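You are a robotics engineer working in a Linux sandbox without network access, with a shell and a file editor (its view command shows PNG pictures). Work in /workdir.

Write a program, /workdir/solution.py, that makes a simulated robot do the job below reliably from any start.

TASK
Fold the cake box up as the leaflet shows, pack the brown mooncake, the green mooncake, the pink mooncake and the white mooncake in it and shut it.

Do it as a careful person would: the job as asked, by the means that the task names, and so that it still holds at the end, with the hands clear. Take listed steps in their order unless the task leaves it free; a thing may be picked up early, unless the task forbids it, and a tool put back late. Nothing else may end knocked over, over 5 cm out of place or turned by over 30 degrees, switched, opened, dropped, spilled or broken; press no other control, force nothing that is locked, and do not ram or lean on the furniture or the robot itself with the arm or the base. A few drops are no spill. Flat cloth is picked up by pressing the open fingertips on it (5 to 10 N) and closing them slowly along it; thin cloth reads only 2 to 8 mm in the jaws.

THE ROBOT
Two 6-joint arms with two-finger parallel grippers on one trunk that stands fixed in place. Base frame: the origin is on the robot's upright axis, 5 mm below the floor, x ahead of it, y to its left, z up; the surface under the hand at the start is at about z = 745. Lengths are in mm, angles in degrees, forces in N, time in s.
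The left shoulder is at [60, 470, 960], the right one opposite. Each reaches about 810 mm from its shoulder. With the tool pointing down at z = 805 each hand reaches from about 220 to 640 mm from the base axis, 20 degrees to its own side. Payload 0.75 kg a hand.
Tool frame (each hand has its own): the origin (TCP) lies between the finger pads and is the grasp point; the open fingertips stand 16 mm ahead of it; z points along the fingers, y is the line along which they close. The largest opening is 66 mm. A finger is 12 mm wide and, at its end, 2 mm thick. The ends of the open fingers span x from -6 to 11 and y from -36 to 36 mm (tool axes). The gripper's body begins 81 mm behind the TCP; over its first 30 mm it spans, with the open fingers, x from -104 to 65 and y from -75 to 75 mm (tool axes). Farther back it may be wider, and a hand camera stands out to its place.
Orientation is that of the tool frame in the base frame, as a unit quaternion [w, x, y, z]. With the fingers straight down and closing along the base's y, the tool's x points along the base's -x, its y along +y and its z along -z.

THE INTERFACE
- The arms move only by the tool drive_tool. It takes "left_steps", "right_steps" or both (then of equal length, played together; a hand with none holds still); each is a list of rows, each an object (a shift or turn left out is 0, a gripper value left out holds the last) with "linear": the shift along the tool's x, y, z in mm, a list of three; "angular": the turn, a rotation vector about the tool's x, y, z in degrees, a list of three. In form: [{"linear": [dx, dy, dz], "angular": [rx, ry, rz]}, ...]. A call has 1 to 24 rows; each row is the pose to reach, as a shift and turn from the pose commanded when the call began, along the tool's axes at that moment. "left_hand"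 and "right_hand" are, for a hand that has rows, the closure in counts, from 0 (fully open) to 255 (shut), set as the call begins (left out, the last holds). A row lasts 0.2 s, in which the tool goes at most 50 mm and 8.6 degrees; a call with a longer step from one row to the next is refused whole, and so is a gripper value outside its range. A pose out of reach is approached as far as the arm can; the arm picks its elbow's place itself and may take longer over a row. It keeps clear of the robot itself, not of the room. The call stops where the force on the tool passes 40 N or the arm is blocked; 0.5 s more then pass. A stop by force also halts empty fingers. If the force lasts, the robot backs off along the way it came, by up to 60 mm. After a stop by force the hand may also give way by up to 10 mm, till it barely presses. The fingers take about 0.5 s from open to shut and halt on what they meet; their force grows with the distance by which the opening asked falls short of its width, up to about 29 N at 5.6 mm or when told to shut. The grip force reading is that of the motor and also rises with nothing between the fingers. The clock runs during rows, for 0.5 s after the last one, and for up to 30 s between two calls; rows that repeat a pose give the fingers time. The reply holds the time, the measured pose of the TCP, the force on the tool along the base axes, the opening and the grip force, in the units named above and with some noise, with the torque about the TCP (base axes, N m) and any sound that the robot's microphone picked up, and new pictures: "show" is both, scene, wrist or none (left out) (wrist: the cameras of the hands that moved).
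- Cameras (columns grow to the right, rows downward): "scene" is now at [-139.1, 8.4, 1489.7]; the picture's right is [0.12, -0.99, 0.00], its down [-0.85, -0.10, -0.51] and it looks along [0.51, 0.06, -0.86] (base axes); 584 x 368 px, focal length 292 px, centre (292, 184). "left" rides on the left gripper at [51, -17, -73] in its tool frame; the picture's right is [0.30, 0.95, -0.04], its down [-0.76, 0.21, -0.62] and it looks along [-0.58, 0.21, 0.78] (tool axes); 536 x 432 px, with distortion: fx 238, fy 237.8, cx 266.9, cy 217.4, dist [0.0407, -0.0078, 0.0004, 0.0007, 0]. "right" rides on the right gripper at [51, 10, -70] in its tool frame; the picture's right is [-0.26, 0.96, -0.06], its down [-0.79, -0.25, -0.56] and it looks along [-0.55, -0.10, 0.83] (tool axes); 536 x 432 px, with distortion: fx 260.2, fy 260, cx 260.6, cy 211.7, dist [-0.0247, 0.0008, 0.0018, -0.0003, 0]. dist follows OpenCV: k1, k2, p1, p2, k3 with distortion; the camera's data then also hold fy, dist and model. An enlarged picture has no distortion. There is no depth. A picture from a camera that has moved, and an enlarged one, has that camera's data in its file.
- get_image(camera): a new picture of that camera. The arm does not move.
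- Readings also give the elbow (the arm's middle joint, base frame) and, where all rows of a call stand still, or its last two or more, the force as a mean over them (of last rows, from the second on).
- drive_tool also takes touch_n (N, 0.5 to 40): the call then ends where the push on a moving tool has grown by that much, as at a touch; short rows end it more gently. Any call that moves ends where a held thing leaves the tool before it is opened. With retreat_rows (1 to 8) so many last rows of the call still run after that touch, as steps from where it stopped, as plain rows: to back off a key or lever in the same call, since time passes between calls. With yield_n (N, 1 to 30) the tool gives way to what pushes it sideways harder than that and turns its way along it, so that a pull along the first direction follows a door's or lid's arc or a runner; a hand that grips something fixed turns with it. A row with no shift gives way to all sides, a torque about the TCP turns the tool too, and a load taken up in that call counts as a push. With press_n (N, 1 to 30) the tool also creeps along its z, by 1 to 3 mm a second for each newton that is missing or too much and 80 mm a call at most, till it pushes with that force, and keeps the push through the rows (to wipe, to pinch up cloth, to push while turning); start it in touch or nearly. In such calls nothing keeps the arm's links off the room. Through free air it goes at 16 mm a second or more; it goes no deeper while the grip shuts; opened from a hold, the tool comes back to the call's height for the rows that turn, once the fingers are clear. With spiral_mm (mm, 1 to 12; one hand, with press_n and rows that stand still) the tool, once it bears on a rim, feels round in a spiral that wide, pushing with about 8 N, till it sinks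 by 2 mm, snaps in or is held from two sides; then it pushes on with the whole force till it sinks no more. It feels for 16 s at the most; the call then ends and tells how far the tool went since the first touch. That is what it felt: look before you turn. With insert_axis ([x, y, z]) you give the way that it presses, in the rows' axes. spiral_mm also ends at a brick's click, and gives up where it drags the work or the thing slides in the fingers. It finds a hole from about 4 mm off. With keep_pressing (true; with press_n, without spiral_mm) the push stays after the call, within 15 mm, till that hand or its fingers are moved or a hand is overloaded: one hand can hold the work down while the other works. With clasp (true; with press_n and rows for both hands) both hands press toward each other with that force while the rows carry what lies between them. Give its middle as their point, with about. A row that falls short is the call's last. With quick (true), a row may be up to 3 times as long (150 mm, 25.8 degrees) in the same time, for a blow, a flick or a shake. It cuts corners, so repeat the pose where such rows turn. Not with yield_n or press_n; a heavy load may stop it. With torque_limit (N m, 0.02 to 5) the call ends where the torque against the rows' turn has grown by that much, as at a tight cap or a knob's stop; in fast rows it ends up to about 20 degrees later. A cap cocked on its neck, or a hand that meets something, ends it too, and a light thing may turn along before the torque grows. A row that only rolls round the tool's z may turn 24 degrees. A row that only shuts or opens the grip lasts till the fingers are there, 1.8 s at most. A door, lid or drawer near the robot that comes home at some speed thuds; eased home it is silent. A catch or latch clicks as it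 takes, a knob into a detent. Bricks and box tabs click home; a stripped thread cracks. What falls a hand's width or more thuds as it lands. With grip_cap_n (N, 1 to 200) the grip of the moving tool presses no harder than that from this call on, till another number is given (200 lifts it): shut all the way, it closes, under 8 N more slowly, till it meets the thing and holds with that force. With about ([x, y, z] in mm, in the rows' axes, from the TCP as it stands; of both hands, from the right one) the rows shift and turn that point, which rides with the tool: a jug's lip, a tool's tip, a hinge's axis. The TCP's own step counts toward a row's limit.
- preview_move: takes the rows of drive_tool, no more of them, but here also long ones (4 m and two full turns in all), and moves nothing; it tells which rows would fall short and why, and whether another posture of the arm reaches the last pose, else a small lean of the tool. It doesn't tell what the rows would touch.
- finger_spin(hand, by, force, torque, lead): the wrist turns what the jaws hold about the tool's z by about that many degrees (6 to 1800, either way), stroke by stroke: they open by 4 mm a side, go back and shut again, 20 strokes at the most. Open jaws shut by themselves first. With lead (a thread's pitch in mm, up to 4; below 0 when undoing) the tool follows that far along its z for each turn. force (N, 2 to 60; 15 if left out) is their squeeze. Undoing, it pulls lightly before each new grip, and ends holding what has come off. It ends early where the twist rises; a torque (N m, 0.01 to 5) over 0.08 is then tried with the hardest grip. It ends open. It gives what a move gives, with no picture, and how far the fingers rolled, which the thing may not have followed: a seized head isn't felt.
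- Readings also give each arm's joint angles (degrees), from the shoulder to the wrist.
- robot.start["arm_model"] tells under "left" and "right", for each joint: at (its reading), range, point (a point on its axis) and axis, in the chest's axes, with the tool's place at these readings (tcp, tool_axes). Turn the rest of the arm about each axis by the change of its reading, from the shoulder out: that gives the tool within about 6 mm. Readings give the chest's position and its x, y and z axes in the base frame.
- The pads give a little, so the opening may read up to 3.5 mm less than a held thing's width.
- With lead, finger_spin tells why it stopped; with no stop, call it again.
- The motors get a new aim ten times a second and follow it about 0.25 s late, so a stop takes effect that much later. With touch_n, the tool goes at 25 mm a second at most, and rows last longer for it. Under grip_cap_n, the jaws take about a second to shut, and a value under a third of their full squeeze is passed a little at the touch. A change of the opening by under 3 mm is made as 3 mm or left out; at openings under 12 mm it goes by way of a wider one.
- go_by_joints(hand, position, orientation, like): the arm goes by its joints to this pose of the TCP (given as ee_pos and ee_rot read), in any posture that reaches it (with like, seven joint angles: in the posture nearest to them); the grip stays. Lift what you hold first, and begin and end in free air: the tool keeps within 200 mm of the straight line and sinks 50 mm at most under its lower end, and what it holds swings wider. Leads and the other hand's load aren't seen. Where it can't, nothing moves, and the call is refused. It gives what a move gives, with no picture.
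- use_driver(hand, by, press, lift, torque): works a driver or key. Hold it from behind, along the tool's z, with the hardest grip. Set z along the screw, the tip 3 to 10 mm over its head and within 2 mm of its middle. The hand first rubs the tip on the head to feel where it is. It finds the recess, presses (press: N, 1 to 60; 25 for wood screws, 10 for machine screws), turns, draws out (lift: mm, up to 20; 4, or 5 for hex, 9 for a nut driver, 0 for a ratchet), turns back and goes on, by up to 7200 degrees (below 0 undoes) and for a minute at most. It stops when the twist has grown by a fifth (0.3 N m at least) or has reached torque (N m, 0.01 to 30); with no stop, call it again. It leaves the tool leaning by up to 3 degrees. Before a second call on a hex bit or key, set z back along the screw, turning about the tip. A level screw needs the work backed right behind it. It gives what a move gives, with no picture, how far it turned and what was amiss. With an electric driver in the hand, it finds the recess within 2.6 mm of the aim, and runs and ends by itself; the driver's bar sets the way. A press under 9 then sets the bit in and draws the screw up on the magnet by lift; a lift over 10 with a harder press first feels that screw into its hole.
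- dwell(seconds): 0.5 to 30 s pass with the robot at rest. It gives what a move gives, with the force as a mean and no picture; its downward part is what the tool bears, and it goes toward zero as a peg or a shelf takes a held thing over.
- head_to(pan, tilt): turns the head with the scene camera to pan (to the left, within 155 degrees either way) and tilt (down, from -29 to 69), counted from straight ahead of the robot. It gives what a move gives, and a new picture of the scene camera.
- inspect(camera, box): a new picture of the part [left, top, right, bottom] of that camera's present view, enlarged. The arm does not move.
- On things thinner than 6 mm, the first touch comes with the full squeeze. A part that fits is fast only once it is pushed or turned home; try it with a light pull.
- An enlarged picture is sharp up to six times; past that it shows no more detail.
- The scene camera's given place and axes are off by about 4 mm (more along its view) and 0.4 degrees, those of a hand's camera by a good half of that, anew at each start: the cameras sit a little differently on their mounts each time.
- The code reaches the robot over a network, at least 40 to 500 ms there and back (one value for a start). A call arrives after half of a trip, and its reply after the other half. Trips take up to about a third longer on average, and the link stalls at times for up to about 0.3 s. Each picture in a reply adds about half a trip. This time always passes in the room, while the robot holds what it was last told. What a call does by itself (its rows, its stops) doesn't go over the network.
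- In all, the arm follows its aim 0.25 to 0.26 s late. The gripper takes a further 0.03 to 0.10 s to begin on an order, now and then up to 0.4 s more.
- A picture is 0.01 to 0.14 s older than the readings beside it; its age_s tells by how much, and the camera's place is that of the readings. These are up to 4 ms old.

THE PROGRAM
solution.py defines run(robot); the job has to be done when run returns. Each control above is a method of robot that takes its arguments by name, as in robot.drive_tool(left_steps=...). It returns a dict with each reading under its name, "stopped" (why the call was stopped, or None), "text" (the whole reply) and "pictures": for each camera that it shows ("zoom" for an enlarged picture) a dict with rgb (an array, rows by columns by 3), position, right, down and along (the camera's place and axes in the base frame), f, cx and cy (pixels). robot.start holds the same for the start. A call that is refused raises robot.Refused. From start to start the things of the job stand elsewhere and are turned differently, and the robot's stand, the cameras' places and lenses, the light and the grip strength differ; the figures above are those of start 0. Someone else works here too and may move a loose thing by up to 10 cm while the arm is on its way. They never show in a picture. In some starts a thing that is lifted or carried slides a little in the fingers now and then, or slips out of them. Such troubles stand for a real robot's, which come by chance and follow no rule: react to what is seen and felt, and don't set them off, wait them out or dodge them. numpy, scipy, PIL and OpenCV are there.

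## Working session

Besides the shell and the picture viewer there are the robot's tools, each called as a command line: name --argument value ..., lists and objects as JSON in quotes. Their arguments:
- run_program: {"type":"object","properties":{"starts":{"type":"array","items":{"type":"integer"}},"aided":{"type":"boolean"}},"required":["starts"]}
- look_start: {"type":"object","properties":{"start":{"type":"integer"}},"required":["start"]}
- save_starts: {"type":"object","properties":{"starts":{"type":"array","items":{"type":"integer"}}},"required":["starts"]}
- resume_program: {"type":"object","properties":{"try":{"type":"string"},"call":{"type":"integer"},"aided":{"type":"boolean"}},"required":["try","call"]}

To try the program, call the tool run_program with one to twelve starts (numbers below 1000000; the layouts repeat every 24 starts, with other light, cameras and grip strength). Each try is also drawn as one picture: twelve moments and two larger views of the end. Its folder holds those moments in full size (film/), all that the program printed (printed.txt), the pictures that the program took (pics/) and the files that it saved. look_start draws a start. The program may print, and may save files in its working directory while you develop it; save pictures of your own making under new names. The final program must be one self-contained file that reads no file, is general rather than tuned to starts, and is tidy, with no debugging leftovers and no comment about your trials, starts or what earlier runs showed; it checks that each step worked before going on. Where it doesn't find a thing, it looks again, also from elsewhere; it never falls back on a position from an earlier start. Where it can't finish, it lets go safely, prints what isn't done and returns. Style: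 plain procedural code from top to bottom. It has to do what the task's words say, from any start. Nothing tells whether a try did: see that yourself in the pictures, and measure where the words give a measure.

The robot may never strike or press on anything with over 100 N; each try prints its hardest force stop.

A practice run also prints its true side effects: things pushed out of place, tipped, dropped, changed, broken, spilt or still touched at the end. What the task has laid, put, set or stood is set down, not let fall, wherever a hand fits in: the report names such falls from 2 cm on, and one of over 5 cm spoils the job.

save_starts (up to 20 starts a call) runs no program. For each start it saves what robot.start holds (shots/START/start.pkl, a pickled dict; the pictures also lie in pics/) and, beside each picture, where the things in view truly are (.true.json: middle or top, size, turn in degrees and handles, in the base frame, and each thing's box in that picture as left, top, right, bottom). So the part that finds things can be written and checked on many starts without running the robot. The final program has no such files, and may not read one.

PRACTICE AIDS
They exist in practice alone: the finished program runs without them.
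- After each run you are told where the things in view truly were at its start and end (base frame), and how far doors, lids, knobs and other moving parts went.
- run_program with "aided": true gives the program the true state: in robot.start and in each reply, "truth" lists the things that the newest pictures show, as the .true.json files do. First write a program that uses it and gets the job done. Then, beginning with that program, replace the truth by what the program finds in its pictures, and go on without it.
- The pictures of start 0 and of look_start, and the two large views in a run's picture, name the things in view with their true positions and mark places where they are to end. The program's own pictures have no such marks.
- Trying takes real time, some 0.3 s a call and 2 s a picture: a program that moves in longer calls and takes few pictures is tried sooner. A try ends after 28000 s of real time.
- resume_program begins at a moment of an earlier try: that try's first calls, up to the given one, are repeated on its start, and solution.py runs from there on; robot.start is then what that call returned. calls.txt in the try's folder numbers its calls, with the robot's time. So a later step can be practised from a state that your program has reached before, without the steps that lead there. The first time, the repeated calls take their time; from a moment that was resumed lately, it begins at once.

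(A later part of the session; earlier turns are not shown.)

```bash
cd /workdir && wc -l src/*.py && cat src/a_geom.py src/b_motion.py
```

```text
  204 src/a_geom.py
  223 src/b_motion.py
  153 src/c_vision.py
  214 src/d_look.py
  127 src/e_cakes.py
  378 src/f_fold.py
   40 src/g_run.py
 1339 total
"""Folds the roll-end cake box, packs the four mooncakes and shuts it.

Lengths are in mm, angles in degrees, forces in N. Poses are 4 x 4 matrices. The box frame has its origin
on the middle of the box's floor, with y toward the lid and z up. A hand's pose is that of the point
between its fingertips.
"""
from contextlib import suppress
from itertools import product

import cv2
import numpy as np
from scipy.optimize import least_squares, linear_sum_assignment
from scipy.spatial.transform import Rotation

X, Y, Z = np.eye(3)
HANDS = ("left", "right")
SIDE = {"left": 1, "right": -1}

# What the program knows of the robot and the work; run() fills it.
S = {}


# ---------------------------------------------------------------- geometry

def unit(v):
    return np.asarray(v, float) / np.linalg.norm(v)


def sin(a):
    return np.sin(np.radians(a))


def cos(a):
    return np.cos(np.radians(a))


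def bearing(x, y):
    return np.degrees(np.arctan2(y, x))


def rot(axis, angle):
    return cv2.Rodrigues(unit(axis) * np.radians(angle))[0]


def pose(R, p):
    T = np.eye(4)
    T[:3, :3], T[:3, 3] = R, p
    return T


def shift(p):
    return pose(np.eye(3), p)


def inv(T):
    return np.linalg.inv(T)


def at(T, points):
    return np.asarray(points, float) @ T[:3, :3].T + T[:3, 3]


def twist(v):
    """The pose of a shift v[:3] and a rotation vector v[3:]."""
    return pose(cv2.Rodrigues(np.radians(v[3:]))[0], v[:3])


def untwist(T):
    return np.r_[T[:3, 3], Rotation.from_matrix(T[:3, :3]).as_rotvec(degrees=True)]


def between(A, B, u):
    return A @ twist(u * untwist(inv(A) @ B))


def apart(A, B):
    """Distance and angle between two poses."""
    return np.linalg.norm(untwist(inv(A) @ B).reshape(2, 3), axis=1)


def level(x, y, z, turn):
    return pose(rot(Z, turn), [x, y, z])


def heading(T):
    return bearing(T[0, 0], T[1, 0])


# ---------------------------------------------------------------- the box

def mirrored(half):
    return half + [(-x, y) for x, y in reversed(half)]


def box_panels():
    """Each panel's parent, a point of its crease, the direction away from the crease, and its flat outline."""
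    rows = {
        "floor": (None, (0, 0), Y, mirrored([(86.5, -76.6), (86.5, 76.6)])),
        "front wall": ("floor", (0, -76.6), -Y, mirrored([(88.5, -127.5), (88.5, -76.6)])),
        "wall top": ("front wall", (0, -127.5), -Y, mirrored([(84, -134.3), (84.4, -127.5)])),
        "inner wall": ("wall top", (0, -134.3), -Y, mirrored(
            [(29.7, -183.5), (32.7, -186.5), (63, -186.5), (66, -183.5), (81, -183.5), (84, -134.3)])),
        "back wall": ("floor", (0, 76.6), Y, mirrored([(86.7, 76.6), (86.7, 127.5)])),
        "lid": ("back wall", (0, 127.5), Y, mirrored([(82.6, 127.5), (82.6, 271)])),
        "lid flap": ("lid", (0, 271), Y, mirrored([(77, 271), (65.3, 313)])),
    }
    side = [(86.5, -73.1), (138, -73.1), (138, 73.1), (86.5, 73.1)]
    ear = [(136, 73.1), (136, 112.5), (126, 132.5), (90.3, 132.5), (90.3, 73.1)]
    wing = [(82.1, 135), (91, 136.5), (99, 141.5), (108, 151), (117, 164.5), (125.3, 181), (125.3, 247), (82.1, 265)]
    for name, s in (("left", -1), ("right", 1)):
        rows[name + " side"] = ("floor", (86.5 * s, 0), s * X, np.multiply(side, (s, 1)))
        rows[name + " wing"] = ("lid", (82.1 * s, 214), s * X, np.multiply(wing, (s, 1)))
        for end, t in ((" front ear", -1), (" back ear", 1)):
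            rows[name + end] = (name + " side", (86.5 * s, 73.1 * t), t * Y, np.multiply(ear, (s, t)))
    panels = {}
    for name, (parent, crease, out, outline) in rows.items():
        outline = np.array(outline, np.float32)
        if cv2.contourArea(outline, True) < 0:
            outline = outline[::-1].copy()
        panels[name] = {"parent": parent, "crease": np.r_[crease, -CARD / 2], "out": out, "outline": outline}
    return panels


CARD = 3
PANELS = box_panels()


def on_blank(p):
    return any(cv2.pointPolygonTest(q["outline"], (float(p[0]), float(p[1])), False) >= 0 for q in PANELS.values())


def panel_edges(name):
    """The ends and the outward normal of each edge of a flat panel."""
    corners = np.pad(PANELS[name]["outline"].astype(float), ((0, 0), (0, 1)))
    return [(a, b, unit(np.cross(b - a, Z))) for a, b in zip(corners, np.roll(corners, -1, 0))]


def panel_faces(name):
    """The corners, normal and redness of each face of a flat panel; cut edges are not red."""
    edges = panel_edges(name)
    top = np.array([a for a, _, _ in edges])
    rims = [(np.array([a, b, b - CARD * Z, a - CARD * Z]), n, 1 if on_blank((a + b + n) / 2) else .45)
            for a, b, n in edges]
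    return rims + [(top, Z, 1), (top - CARD * Z, -Z, 1)]


FACES = {name: panel_faces(name) for name in PANELS}


def folded(name, angles):
    """The motion that takes a panel from the flat blank to its place at these fold angles."""
    panel = PANELS[name]
    if panel["parent"] is None:
        return np.eye(4)
    R = rot([panel["out"][1], -panel["out"][0], 0], angles[name])
    return folded(panel["parent"], angles) @ pose(R, panel["crease"] - R @ panel["crease"])


# ---------------------------------------------------------------- the arms

TIP = shift([2.5, 0, 16])
DOWN = np.diag([-1., 1, -1])


def shoulder(hand):
    return np.array([60., 470 * SIDE[hand], 960])


def forward(hand, q):
    """The tool's pose, the elbow and the wrist at six joint angles."""
    s = SIDE[hand]
    upper = rot(Z, -s * q[0]) @ rot(Y, q[1])
    fore = upper @ rot(Y, q[2] - 90)
    R = fore @ rot(X, -s * q[3]) @ rot(Y, q[4]) @ rot(X, -s * q[5]) @ rot(Y, 90)
    elbow = shoulder(hand) + upper @ [59.55, 0, 300]
    wrist = elbow + 300 * fore[:, 0]
    return pose(R, wrist + 199.7 * R[:, 2]), elbow, wrist


def joints_for(hand, T):
    """The six joint angles for a tool pose; beyond reach, those of the stretched arm."""
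    s = SIDE[hand]
    w = at(T, [0, 0, -199.7]) - shoulder(hand)
    a, b = 305.85, 300
    d = min(np.linalg.norm(w), a + b - 1e-3)
    swing, rise = bearing(w[0], w[1]), bearing(np.hypot(w[0], w[1]), w[2])
    upper = 78.773 - rise - np.degrees(np.arccos((a * a + d * d - b * b) / (2 * a * d)))
    fore = np.degrees(np.arccos((b * b + d * d - a * a) / (2 * b * d))) - rise
    M = (rot(Z, swing) @ rot(Y, fore)).T @ T[:3, :3] @ rot(Y, -90)
    return np.array([-s * swing, upper, fore + 90 - upper, -s * bearing(-M[2, 0], M[1, 0]),
                     np.degrees(np.arccos(np.clip(M[0, 0], -1, 1))), -s * bearing(M[0, 2], M[0, 1])])


def reachable(hand, T):
    """Whether the fingertips can take this pose in the base frame with a margin at every joint."""
    q = joints_for(hand, T @ inv(TIP))
    inside = np.all(q > [-100, -30, 36, -85, 25, -165]) and np.all(q < [100, 66, 140, 85, 121, 165])
    return inside and forward(hand, q)[2][0] > 200


def tool(azimuth, tilt, roll=0):
    """The fingers pointing down, tipped toward an azimuth and rolled about themselves."""
    return rot(Z, azimuth) @ rot(Y, -tilt) @ DOWN @ rot(Z, roll)


# ---------------------------------------------------------------- moving

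# Stiffness of the joints, in N m a radian.
STIFFNESS = np.array([65, 255, 240, 78, 37, 10.4])
JOINT_RANGE = [-174, -100, 8, -174, -104, -174], [174, 69.5, 175, 174, 125, 174]


def read_pose(hand):
    w, x, y, z = S["reply"][hand + "_ee_rot"]
    return pose(Rotation.from_quat([x, y, z, w]).as_matrix(), S["reply"][hand + "_ee_pos"])


def read_joints(hand):
    """The joint angles, finer than they are reported."""
    T = read_pose(hand)
    T[:3, :3] = between(T, forward(hand, np.delete(S["reply"][hand + "_joint angles"], 2))[0], .5)[:3, :3]
    return joints_for(hand, T)


def opening(hand):
    return S["reply"][hand + "_finger_gap"]


def stand(hand, errors):
    """How the arm as a whole sits off its nominal place."""
    return shift(shoulder(hand)) @ twist(errors[6:12]) @ shift(-shoulder(hand))


def true_pose(hand, q, errors):
    """The tool's pose at these joint readings, given the errors of the joints, the stand and the camera."""
    return stand(hand, errors) @ forward(hand, q + errors[:6])[0]


def readings_for(hand, T):
    """The joint readings at which the fingertips truly take a pose in the box frame."""
    errors = S["errors"][hand]
    return joints_for(hand, inv(stand(hand, errors)) @ S["box"] @ T @ inv(TIP)) - errors[:6]


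def here(hand):
    return inv(S["box"]) @ true_pose(hand, read_joints(hand), S["errors"][hand]) @ TIP


def slack(hand, q):
    """The least and the most by which each joint rests off its command, from weight and friction."""
    T, elbow, wrist = forward(hand, q)
    e, f, t = np.diff([shoulder(hand), elbow, wrist, T[:3, 3]], axis=0) @ rot(Z, -SIDE[hand] * q[0])[:, 0]
    return (np.array([-.31, -.05 + .0013 * e + .0007 * f, .08, -.1, -.05 + .0015 * t, -.28]),
            np.array([.31, .2 + .005 * e + .0026 * f + .001 * t, .62 + .0013 * f, .1, .18 + .0015 * t, .22]))


def give(hand, q, force):
    """How far the joints give when the fingertips push with this force."""
    p = np.array([at(forward(hand, q + e)[0], TIP[:3, 3]) for e in np.eye(7, 6) * .01])
    return np.degrees((p[:6] - p[6]) / np.radians(.01) / 1000 @ force / STIFFNESS)


def subdivide(ways, mm, deg):
    """Splits the hands' equally long lists of poses into steps of at most mm and deg, without the first pose."""
    steps = {hand: [] for hand in ways}
    for legs in zip(*(zip(way, way[1:]) for way in ways.values())):
        count = int(max(np.max(apart(A, B) / (mm, deg)) for A, B in legs)) + 1
        for hand, (A, B) in zip(ways, legs):
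            steps[hand] += [between(A, B, (k + 1) / count) for k in range(count)]
    return steps


def padded(ways):
    count = max(len(way) for way in ways.values())
    return {hand: way + way[-1:] * (count - len(way)) for hand, way in ways.items()}


def drive(commands, gaps, rest, **options):
    """Plays tool poses in the base frame and rest rows after them; returns why it was stopped, or None."""
    rows = subdivide(padded({hand: [S["command"][hand]] + way for hand, way in commands.items()}), 48, 8.4)
    rows = {hand: way + way[-1:] * rest for hand, way in rows.items()}
    for hand, gap in gaps.items():
        options[hand + "_hand"] = round(255 * (1 - float(np.clip(gap / 66, 0, 1))))
    for first in range(0, max(map(len, rows.values())), 24):
        for hand, way in rows.items():
            steps = [untwist(inv(S["command"][hand]) @ T).tolist() for T in way[first:first + 24]]
            options[hand + "_steps"] = [{"linear": v[:3], "angular": v[3:]} for v in steps]
        reply = S["reply"] = S["robot"].drive_tool(**options)
        S["command"].update({hand: way[first:first + 24][-1] for hand, way in rows.items()})
        S["clicks"] += reply["text"].count("click")
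        if reply["stopped"] or "out of reach" in reply["text"]:
            return reply["stopped"] or "a pose was out of reach"
    return None


def commands_for(hand, way, force):
    """The commands that make the soft arm follow a way in the box frame and come to push with this force."""
    before = S["push"][hand]
    ramp = int(np.linalg.norm(force - before) / 4.01) + 1
    last = read_joints(hand)
    low, high = slack(hand, last)
    lag = np.clip((high - last + joints_for(hand, S["command"][hand])) / (high - low), 0, 1)
    commands = []
    for k, T in enumerate(way + way[-1:] * (ramp - len(way))):
        q = readings_for(hand, T)
        lag, last = np.clip(lag + (q - last) / .15, 0, 1), q
        low, high = slack(hand, q)
        lead = give(hand, q, S["box"][:3, :3] @ (before + (force - before) * min(1, (k + 1) / ramp)))
        q = q + lead - high + np.clip(lag + lead / .3, 0, 1) * (high - low)
        commands.append(forward(hand, np.clip(q, *JOINT_RANGE))[0])
    S["aim"][hand], S["push"][hand] = S["box"] @ way[-1], force
    return commands


def move_both(ways, gaps=None, forces=None, mm=30, deg=6, rest=0, loaded=False, **options):
    """Moves the hands through lists of poses in the box frame, by at most mm and deg a row.

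    A stop raises RuntimeError. The exception is card that slides out of the jaws, as it is meant to in folding:
    then both hands take up their aims and forces again.
    """
    steps = subdivide(padded({hand: [here(hand)] + way for hand, way in ways.items()}), mm, deg) if ways else {}
    commands = {hand: [S["command"][hand]] for hand in gaps or {}}
    for hand, way in steps.items():
        commands[hand] = commands_for(hand, way, (forces or {}).get(hand, 0 * Z))
    for _ in range(4):
        stop = drive(commands, gaps or {}, rest, **options)
        if stop is None:
            return
        forces, S["push"] = S["push"], {hand: 0 * Z for hand in HANDS}
        for hand in HANDS:
            q = read_joints(hand)
            S["command"][hand] = forward(hand, q - np.mean(slack(hand, q), 0))[0]
            S["adrift"].add(hand)
        if loaded or "left the tool" not in stop:
            break
        steps = subdivide({hand: [here(hand), inv(S["box"]) @ S["aim"][hand]] for hand in HANDS}, min(mm, 10), deg)
        commands = {hand: commands_for(hand, steps[hand], forces[hand]) for hand in HANDS}
    raise RuntimeError(stop)


def move(hand, *way, gap=None, press=0, **options):
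    """Moves one hand through poses in the box frame, pressing down with so many newtons."""
    move_both({hand: list(way)} if way else {}, None if gap is None else {hand: gap}, {hand: -press * Z}, **options)


def swing(hand, T, **options):
    """Goes to a pose through free air, with every joint turning evenly."""
    errors = S["errors"][hand]
    way = np.linspace(read_joints(hand), readings_for(hand, T), 7)[1:]
    move(hand, *(inv(S["box"]) @ true_pose(hand, q, errors) @ TIP for q in way), mm=45, deg=8, **options)


def jump(hand, T):
    """Sends the tool to a pose in the base frame outright, so that its command is known exactly."""
    x, y, z, w = Rotation.from_matrix(T[:3, :3]).as_quat().tolist()
    S["reply"] = S["robot"].go_by_joints(hand=hand, position=T[:3, 3].tolist(), orientation=[w, x, y, z],
                                         like=np.insert(joints_for(hand, T), 2, 0).tolist())
    S["command"][hand], S["aim"][hand], S["push"][hand] = T, S["box"] @ here(hand), 0 * Z
    S["adrift"].discard(hand)


def rise(hand, height=90, **options):
    """Lifts the fingertips clear of the box. After a stop, this is where the hand's command is set anew."""
    T = here(hand)
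    if T[2, 3] < height - 5:
        move(hand, shift((height - T[2, 3]) * Z) @ T, **options)
    if hand in S["adrift"]:
        jump(hand, shift(10 * Z) @ read_pose(hand))


def aside(hand):
    return pose(DOWN, [300, 560 * SIDE[hand], 980])


def park(*hands):
    """Takes the hands out of the scene camera's view, first away from each other."""
    for hand in hands:
        rise(hand, 120)
        if apart(here("left"), here("right"))[0] < 250:
            move(hand, shift(170 * SIDE[hand] * Y) @ here(hand))
        T = inv(S["box"]) @ aside(hand) @ TIP
        if apart(here(hand), T)[0] > 40:
            swing(hand, T)


def wait(seconds):
    S["reply"] = S["robot"].dwell(seconds=seconds)
    S["clicks"] += S["reply"]["text"].count("click")


def let_go(hand):
    """Eases the jaws open and draws the hand back from whatever it touches."""
    T = here(hand)
    for back, wider in ((6, 6), (45, 20)) if T[2, 3] < 100 else ():
        with suppress(RuntimeError):
            move(hand, T @ shift(-back * Z), gap=opening(hand) + wider, mm=10)


def attempt(hands, skill, *arguments):
    """Runs a skill; if the robot is stopped in it, these hands let go, so that it can be tried again."""
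    try:
        skill(*arguments)
    except RuntimeError:
        for hand in hands:
            let_go(hand)


def facing(hand, p):
    """The direction from the hand's shoulder to a point, as an azimuth in the box frame."""
    return bearing(*(np.asarray(p) - at(inv(S["box"]), shoulder(hand)))[:2])


def astride(hand, p, direction):
    """The fingers pointing down at a point and closing along a direction, with the lesser roll of the wrist."""
    choices = [tool(bearing(*direction[:2]) + turn, 0) for turn in (-90, 90)]
    return min(choices, key=lambda R: abs(readings_for(hand, pose(R, p))[5]))


def leaned(hand, T):
    """The pose with the hand leaning toward its shoulder, as far as the arm needs to reach it."""
    axis = rot(Z, facing(hand, T[:3, 3])) @ -Y
    for angle in np.arange(0, 60, .5):
        U = pose(rot(axis, angle) @ T[:3, :3], T[:3, 3])
        if readings_for(hand, U)[2] > 46:
            break
    return U
```

```bash
cd /workdir && cat src/f_fold.py src/g_run.py
```

```text
# ---------------------------------------------------------------- placing the box

def pin_pose(hand, x, y, tilt, roll=0):
    """The shut fingertips resting on a flat part of the card."""
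    R = tool(facing(hand, (x, y, 0)), tilt, roll)
    return pose(R, [x, y, np.abs(R[2, :2]) @ (6, 2) - 1])


def pin(hand, T, press=14):
    """Holds the card down with the fingertips."""
    rise(hand)
    swing(hand, shift(90 * Z) @ T, gap=0)
    move(hand, shift(6 * Z) @ T, mm=20)
    move(hand, T, mm=2, press=2)
    move(hand, T, press=press)


def plan_stations():
    """Chooses where the box is to lie: handy for the left hand, and midway between the arms."""
    x = max(385, *(table_edge(450, y, -X)[0] + 105 for y in (0, 300)))
    y = max(-20, table_edge(x, 150, -Y)[1] + 180)
    z = S["box"][2, 3]
    S["stations"] = {"left": level(max(x, 400), 160, z, 0), "middle": level(x, y, z, 0)}


def slide_box(holds, D):
    """Slides the box under the fingertips by a motion in its own frame."""
    for hand, T in holds.items():
        pin(hand, T, 4)
    ways = {hand: [pose(T[:3, :3], at(between(np.eye(4), D, u), T[:3, 3])) for u in np.linspace(0, 1, 6)[1:]]
            for hand, T in holds.items()}
    forces = {hand: 2 * unit((ways[hand][-1] - T)[:3, 3]) - 5 * Z for hand, T in holds.items()}
    move_both(ways, None, forces, mm=10)
    move_both({hand: [here(hand)] for hand in holds})
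    S["box"] = S["box"] @ D
    for hand in holds:
        rise(hand)


def move_box(station):
    """Brings the box to a station: with both hands where they reach it, else trailing behind the left one."""
    for _ in range(6):
        D = inv(S["box"]) @ S["stations"][station]
        D[2, 3] = 0
        if np.all(apart(np.eye(4), D) < (10, 4)):
            return
        spots = [(0, -10)] if S["angles"]["front wall"] else [(0, -160), (-60, -160), (60, -160)]
        for (x, y), tilt in product(spots, (0, 15, 28)):
            holds = {"left": pin_pose("left", 0, 225, 0), "right": pin_pose("right", x, y, tilt)}
            ends = [S["box"] @ pose(holds["right"][:3, :3], at(U, (x, y, 0))) for U in (np.eye(4), D)]
            if all(reachable("right", T) and inside(S["table"], T[:3, 3]) > 10 for T in ends):
                break
        else:
            pull = at(D, 55 * Y) - 55 * Y
            if np.linalg.norm(pull) < 10 and station != "middle":
                return
            holds, D = {"left": pin_pose("left", *(55 * Y + (35, 60, 0) * unit(pull))[:2], 15)}, shift(pull)
        attempt(HANDS, slide_box, holds, D)
        park(*HANDS)
        look()
    raise RuntimeError("the box doesn't slide to its place")


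def lay_out():
    """Finds the work, calibrates arms and cameras on the flat blank, and brings that within reach of both hands."""
    find_blank()
    if not any(calibrate(45) for _ in range(3)):
        raise RuntimeError("the hands' cameras don't make out the blank")
    survey()
    plan_stations()
    clear_lane("left", "middle")
    move_box("left")
    calibrate(15)


# ---------------------------------------------------------------- folding

def straddling(hand, name):
    """Poses with one fingertip on the card inside a crease and the other beyond it, the hand rolled about the crease."""
    crease, out = PANELS[name]["crease"] * (1, 1, 0), PANELS[name]["out"]
    R = astride(hand, crease, out)

    def place(roll, inset, gap, z=-1):
        M = rot(np.cross(out, Z), roll)
        return pose(M @ R, crease - inset * out + (z + 1.7 * sin(max(roll, 0))) * Z + M @ out * gap / 2)
    return place


def land(hand, place, roll, inset, gap, margin, press):
    rise(hand)
    swing(hand, place(roll, inset - margin, gap, 80), gap=gap, grip_cap_n=200)
    move(hand, place(roll, inset - margin, gap, 20), place(roll, inset, gap, 5), mm=20)
    move(hand, place(roll, inset, gap), mm=2, press=1)
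    move(hand, place(roll, inset, gap), press=press)


def lift_panel(hand, name, width):
    """Catches a lying panel's edge with the outer finger and rolls the hand, so that the crease gives."""
    place, flat, wide = straddling(hand, name), S["angles"][name] < 10, min(66, width + 10)
    land(hand, place, -2.2 * flat, 6, wide, 0 if flat else 2, 16 if flat else 12)
    for _ in range(5):
        gap = opening(hand)
        while gap > 0 and opening(hand) < gap + 3:
            gap = max(gap - 9, 0)
            move(hand, place(-2.2 * flat, 6, gap + 4), gap=gap, press=16 if flat else 12, grip_cap_n=10)
        gap = opening(hand)
        top = max([25] + [a for a in range(26, 43 if gap > 12 else 36) if readings_for(hand, place(a, 6, gap))[1] < 67.5])
        rolls = [-1, 0, 1.5, *np.linspace(3.5, top, 7)]
        move(hand, *(place(a, 6, gap) for a in rolls), gap=gap - 14, press=16 if flat else 14, deg=3.3, rest=7)
        given, gap, flat = opening(hand) < max(gap - 11, 12), opening(hand), False
        move(hand, place(top, 6, gap + 8), gap=gap + 5, press=2)
        move(hand, place(top, 6, min(wide, gap + 16)), gap=min(wide, gap + 12), press=2)
        gap = min(wide, gap + 20)
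        move(hand, *(place(a, 6, gap) for a in np.linspace(top, 0, 7)[1:]), gap=gap, press=2, deg=8.3)
        if given:
            break
    move(hand, place(0, 6, gap, 4))
    move(hand, place(0, 6, gap, 90), gap=66, mm=20)


def overfold_panel(hand, name, width, top):
    """Closes the jaws on a raised panel till it is folded well past upright; it springs back part of the way."""
    place, inset = straddling(hand, name), min(50, 65 - width * cos(S["angles"][name]))
    land(hand, place, 0, inset, 66, 14, 12)
    for gap in np.r_[np.arange(57, inset + 8, -9), inset + 8]:
        move(hand, place(3, inset, gap), gap=gap, press=14)
    move(hand, *(place(a, inset, gap) for a in np.linspace(3, 35, 8)[1:]), press=18, deg=5)
    least = (1.5 + inset * sin(top) + 2.3 * cos(top)) / sin(top - 32) - 1.5
    for gap in np.linspace(gap, least, int(gap - least) // 6 + 2)[1:]:
        move(hand, place(35, inset, gap + 1.5), gap=gap, press=19)
    move(hand, place(32, inset, opening(hand)), press=19, rest=10)
    for gap in np.linspace(opening(hand), inset + 12, 6):
        move(hand, place(32, inset, gap + 3), gap=gap, press=3)
    move(hand, *(place(a, inset, gap, 3) for a in (24, 16, 8, 0)), place(0, inset, gap, 90), deg=8.3)


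def fold_up(name, width, least, goal):
    """Folds a panel with the left hand till it stays at least so far up."""
    top = 150
    for _ in range(8):
        lying = S["angles"][name] < 48
        if lying:
            attempt(["left"], lift_panel, "left", name, width)
        else:
            attempt(["left"], overfold_panel, "left", name, width, top)
        park("left")
        ears = {ear: (-4, 4) if lying else (-32, 4) for ear in PANELS if PANELS[ear]["parent"] == name}
        look({name: (0, 80) if lying else (S["angles"][name] - 4, 104)} | ears)
        if S["angles"][name] > least:
            return
        if not lying:
            top = min(top + 1.3 * (goal - S["angles"][name]), 168)
    raise RuntimeError(f"the {name} doesn't stay up")


def fold_sides():
    for name in ("left side", "right side"):
        fold_up(name, 51.5, 82, 87)


def turn_ear(hand, name, top):
    """Grips an ear from above and swings it in, well past square."""
    corner = PANELS[name]["crease"] * (1, 1, 0)
    sx, sy = np.sign(corner[:2])
    corner = corner + 40 * sx * cos(S["angles"][PANELS[name]["parent"]]) * X
    R = astride(hand, corner, rot(Z, 70 * sx * sy) @ X)

    def place(angle, up=0):
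        p = corner + rot(Z, angle * sx * sy) @ Y * 38 * sy + (33 + up + 2 * sin(angle)) * Z
        return leaned(hand, pose(rot(Z, (angle - 70) * sx * sy) @ R, p))
    start = S["angles"][name]
    rise(hand)
    swing(hand, place(start, 50), gap=24)
    move(hand, place(start), mm=15)
    move(hand, gap=0, grip_cap_n=12, rest=2)
    move(hand, *map(place, np.linspace(start, top, 24)), deg=8, rest=15)
    move(hand, *map(place, np.linspace(top, 95, 9)), gap=12, deg=8)
    move(hand, place(95, 60), gap=24, mm=15)


def fold_ears():
    clear_lane("middle")
    move_box("middle")
    for hand, other, end, hold in (("right", "left", " front ear", (20, 180, 10)), ("left", "right", " back ear", (20, -165, 5))):
        pin(other, pin_pose(other, *hold))
        for name in ("left" + end, "right" + end):
            for top in (148, 158, 165, 165):
                attempt([hand], turn_ear, hand, name, top)
                park(hand)
                look({name: (-24, 112)})
                if S["angles"][name] > 78:
                    break
            else:
                raise RuntimeError(f"the {name} doesn't stay in")
        park(other)


def wall_grip(out, z, roll, gap):
    """The right hand astride the front wall, its outer fingertip so far outside and above the crease."""
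    crease, M = PANELS["front wall"]["crease"] + 22 * X, rot(X, roll)
    return pose(M @ astride("right", crease, Y), crease - out * Y + z * Z + M @ Y * gap / 2)


def roll_front():
    """Raises the front wall with the right hand's outer finger, and draws the inner wall over the ears with the other."""
    pin("left", pin_pose("left", -15, 25, 15, -130))
    swing("right", wall_grip(105, 70, 50, 66), gap=66, grip_cap_n=200)
    move("right", wall_grip(100, 8, 50, 66), mm=20)
    move("right", wall_grip(75, 1.5, 50, 66), wall_grip(52, 1, 50, 66), mm=5)
    arc = [wall_grip(r * cos(a) + 1.5 * sin(a), r * sin(a), roll, 66)
           for a, r, roll in ((10, 49, 50), (25, 47, 50), (45, 46, 50), (60, 44, 52), (75, 41, 54), (90, 37, 55))]
    move_both({"right": arc}, None, {"right": 4 * Y + Z}, mm=6, rest=2)
    move_both({"right": [wall_grip(1.5, 30, 55, 66)]}, None, {"right": Y}, mm=4)
    for out, z, roll, gap in ((2, 32, 52, 52), (3, 32, 45, 48), (5, 30, 30, 46), (6, 27, 15, 42),
                              (6, 24, 8, 35), (5, 22, 5, 28), (3, 20, 2, 19), (2, 20, 0, 11)):
        move("right", wall_grip(out, z, roll, gap), gap=gap, press=3 * (gap < 50), mm=5, deg=4)
    rise("left")
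    if here("right")[2, 3] > 30 or opening("right") > 16:
        raise RuntimeError("the inner wall didn't come down")
    T = pose(rot(-X, 5) @ rot(Y, -25) @ tool(-90, 0), [-65, -71, 53])
    swing("left", pose(here("left")[:3, :3], [-60, 120, 120]))
    swing("left", pose(T[:3, :3], [-80, 220, 120]))
    look({"front wall": (88, 92), "wall top": (50, 62), "inner wall": (112, 128)})
    swing("left", shift([-20, 0, 38]) @ T)
    move("left", shift(10 * Z) @ T, mm=15)
    for press in (22, 25, 28):
        move("left", T, mm=3, press=3)
        move("right", wall_grip(2, 22, 0, 11), gap=11, mm=4)
        move("right", gap=0, grip_cap_n=7, rest=3)
        move("left", T, press=14)
        move("left", T, press=press, rest=3)
        move("right", shift(-6 * Z) @ here("right"), mm=2, press=12, rest=5)
        move("right", here("right"))
        move("right", gap=18, rest=5)
        if S["clicks"]:
            break
    move("left", shift(10 * Z) @ T, mm=15)
    move("left", shift([-20, 0, 68]) @ T)
    move("right", gap=30, rest=1)


def fold_front():
    """Raises the front wall and rolls its top over till both tabs click."""
    clear_lane("middle")
    S["clicks"] = 0
    for _ in range(5):
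        if S["angles"]["wall top"] + S["angles"]["inner wall"] < 45:
            attempt(["right"], lift_panel, "right", "wall top", 56)
            park("right")
            look({"wall top": (0, 32), "inner wall": (0, 64)})
            continue
        attempt(HANDS, roll_front)
        park(*HANDS)
        if S["clicks"]:
            look({"front wall": (88, 92), "wall top": (80, 88), "inner wall": (92, 100)})
            return
        look({"front wall": (0, 92), "wall top": (24, 60), "inner wall": (36, 100)})
    raise RuntimeError("the tabs didn't click")


def fold_lid_edges():
    for name in ("left wing", "right wing"):
        fold_up(name, 43.2, 86, 91)
    fold_up("lid flap", 42, 45, 55)
    move_box("middle")


# ---------------------------------------------------------------- the lid

def brace():
    """Sets the right hand's fingers over the front wall, to keep the box from sliding or tipping."""
    T = pose(rot(X, 55) @ astride("right", [30, -78, 50], Y), [30, -78, 52])
    swing("right", shift([0, -25, 48]) @ T, gap=11, grip_cap_n=200)
    move("right", shift(-15 * Y) @ T, shift(-Y) @ T, mm=10)
    move("right", shift(5 * Y) @ T, mm=2)
    move("right", shift(5 * Y - 5 * Z) @ T, mm=2, press=8)


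def unbrace():
    T = here("right")
    move("right", shift([0, -5, 8]) @ T, shift([0, -60, 40]) @ T, mm=10)


def on_lid(name, back, lid, flap=0):
    """The frame at the crease of the lid or its flap, with y along the panel, at these fold angles."""
    return folded(name, {"back wall": back, "lid": lid, "lid flap": flap}) @ shift(PANELS[name]["crease"])


def lift_lid():
    """Lifts the lid by its flap, far enough that it stays off the table."""
    R = rot(X, -88) @ astride("left", [0, 270, 20], Y)

    def place(angle, up=0):
        return on_lid("lid flap", .66 * angle, .34 * angle, S["angles"]["lid flap"]) @ pose(R, [0, 22 + up, 0])
    swing("left", place(0, 50), gap=20)
    move("left", place(0), mm=15)
    move("left", gap=0, grip_cap_n=15, rest=2)
    move("left", *map(place, np.linspace(0, 75, 13)[1:]), rest=10)
    move("left", *map(place, np.linspace(75, 33, 8)[1:]))
    move("left", gap=24, grip_cap_n=200, rest=2)
    move("left", place(33, 50))


def behind_lid(back, lid, along, off):
    return pose(tool(-75, 50), at(on_lid("lid", back, lid), [-20, along, -1.5 - off]))


def push_lid(*further):
    """Pushes the lid from behind till the back wall is upright, and on through further poses."""
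    back, lid = S["angles"]["back wall"], S["angles"]["lid"]
    way = [step for step in ((38, 15, 115, 12), (55, 18, 100, 4), (75, 22, 85, 3)) if step[0] > back + 5]
    swing("left", pose(tool(-75, 50), [-20, 290, 190]), gap=0)
    move("left", behind_lid(back, lid, 175, 30), behind_lid(back, lid, 125, 25), mm=15)
    move("left", *(behind_lid(*step) for step in way + list(further)), mm=8)


def bend_back_wall():
    brace()
    if S["angles"]["back wall"] < 18:
        lift_lid()
        look({"back wall": (0, 48), "lid": (-8, 24)})
    push_lid((89, 18, 80, 3))
    wait(2)
    move("left", behind_lid(65, 8, 90, 4), behind_lid(42, 0, 100, 10), behind_lid(42, 0, 175, 30), mm=8)
    unbrace()


def raise_back_wall():
    for _ in range(3):
        attempt(HANDS, bend_back_wall)
        park(*HANDS)
        look({"back wall": (0, 92), "lid": (-8, 24)})
        if S["angles"]["back wall"] > 38:
            return
    raise RuntimeError("the back wall doesn't stay up")


def tuck_lid():
    """Brings the lid over, bends its flap in between the right hand's fingers and presses it home."""
    brace()
    push_lid((89, 30, 80, 3), (89, 45, 80, 3), (89, 60, 80, 2))
    unbrace()
    look({"back wall": (86, 92), "lid": (44, 68)})
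    R = astride("right", [20, -70, 50], Y)

    def place(back, lid, flap, roll=None):
        """One fingertip on the lid and the other on its flap, and the opening for that."""
        a, b = at(on_lid("lid", back, lid), [20, 122, -2]), at(on_lid("lid flap", back, lid, flap), [20, 23, -1.5])
        gap, M = np.linalg.norm(a - b), rot(X, bearing(*(a - b)[1:]) if roll is None else roll)
        return pose(M @ R, a - M @ Y * gap / 2), gap
    back, lid, flap = (S["angles"][name] for name in ("back wall", "lid", "lid flap"))
    T, gap = place(back, lid, flap)
    swing("right", shift([0, -60, 30]) @ T, gap=gap)
    move("right", shift(30 * Z) @ T, place(back, lid + 2, flap + 5)[0], mm=8)
    stop = pose(tool(-75, 45), [20, 83, 40])
    way = [here("left")[:3, 3] + (0, 25, 10), (10, 100, 80), (20, 95, 40)]
    move("left", *(pose(stop[:3, :3], p) for p in way), mm=20)
    move("left", stop, mm=4)
    for back, lid, flap in ((89, 63, 75), (88, 64, 90), (88, 66, 106), (88, 70, 108), (88, 74, 108), (88, 78, 106)):
        T, gap = place(back, lid, flap)
        force = (flap - 55) / 40 * Y
        move_both({"left": [stop], "right": [T]}, {"right": gap}, {"left": -force, "right": force - Z / 2}, mm=4, deg=4)
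    move("right", *(place(back, lid, flap, roll)[0] for roll in (30, 15, 0)), press=.5, deg=5)
    T = place(90, 90, flap, -5)[0]
    move("right", T, mm=5, press=1)
    move("right", T, press=10, rest=15)
    rise("right")
    move("left", shift([-20, 47, 60]) @ stop)


def shut_lid():
    attempt(HANDS, tuck_lid)
    park(*HANDS)
    look({"back wall": (84, 92), "lid": (84, 100), "lid flap": (80, 92)})
    if S["misfit"] > .25 or S["angles"]["back wall"] + S["angles"]["lid"] < 175:
        raise RuntimeError("the lid doesn't stay shut")


# ---------------------------------------------------------------- the job

STEPS = [
    ("laying out the blank", lay_out),
    ("folding up the sides", fold_sides),
    ("turning in the ears", fold_ears),
    ("rolling the front wall", fold_front),
    ("folding up the lid's wings and flap", fold_lid_edges),
    ("raising the back wall", raise_back_wall),
    ("packing the mooncakes", pack_cakes),
    ("shutting the lid", shut_lid),
]


def begin(robot):
    S.update(robot=robot, reply=robot.start, command={}, aim={}, push={}, adrift=set(), clicks=0, views=[], places=[],
             errors={"left": np.zeros(18), "right": np.zeros(18), "scene": np.zeros(6)},
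             box=level(0, 0, 745, 0), angles={name: 0 for name in PANELS if name != "floor"},
             table=np.zeros((0, 1, 2), np.float32))
    S["mount"] = {hand: inv(read_pose(hand)) @ stated_pose(robot.start["pictures"][hand]) for hand in HANDS}
    for hand in HANDS:
        jump(hand, aside(hand))


def run(robot):
    done = 0
    try:
        begin(robot)
        for _, step in STEPS:
            step()
            done += 1
        print("The box is folded, packed and shut.")
    except (RuntimeError, robot.Refused) as trouble:
        print(f"Stopped: {trouble}. Not done: {', '.join(name for name, _ in STEPS[done:])}.")
        for hand in HANDS:
            with suppress(RuntimeError, robot.Refused):
                let_go(hand)
                park(hand)
```

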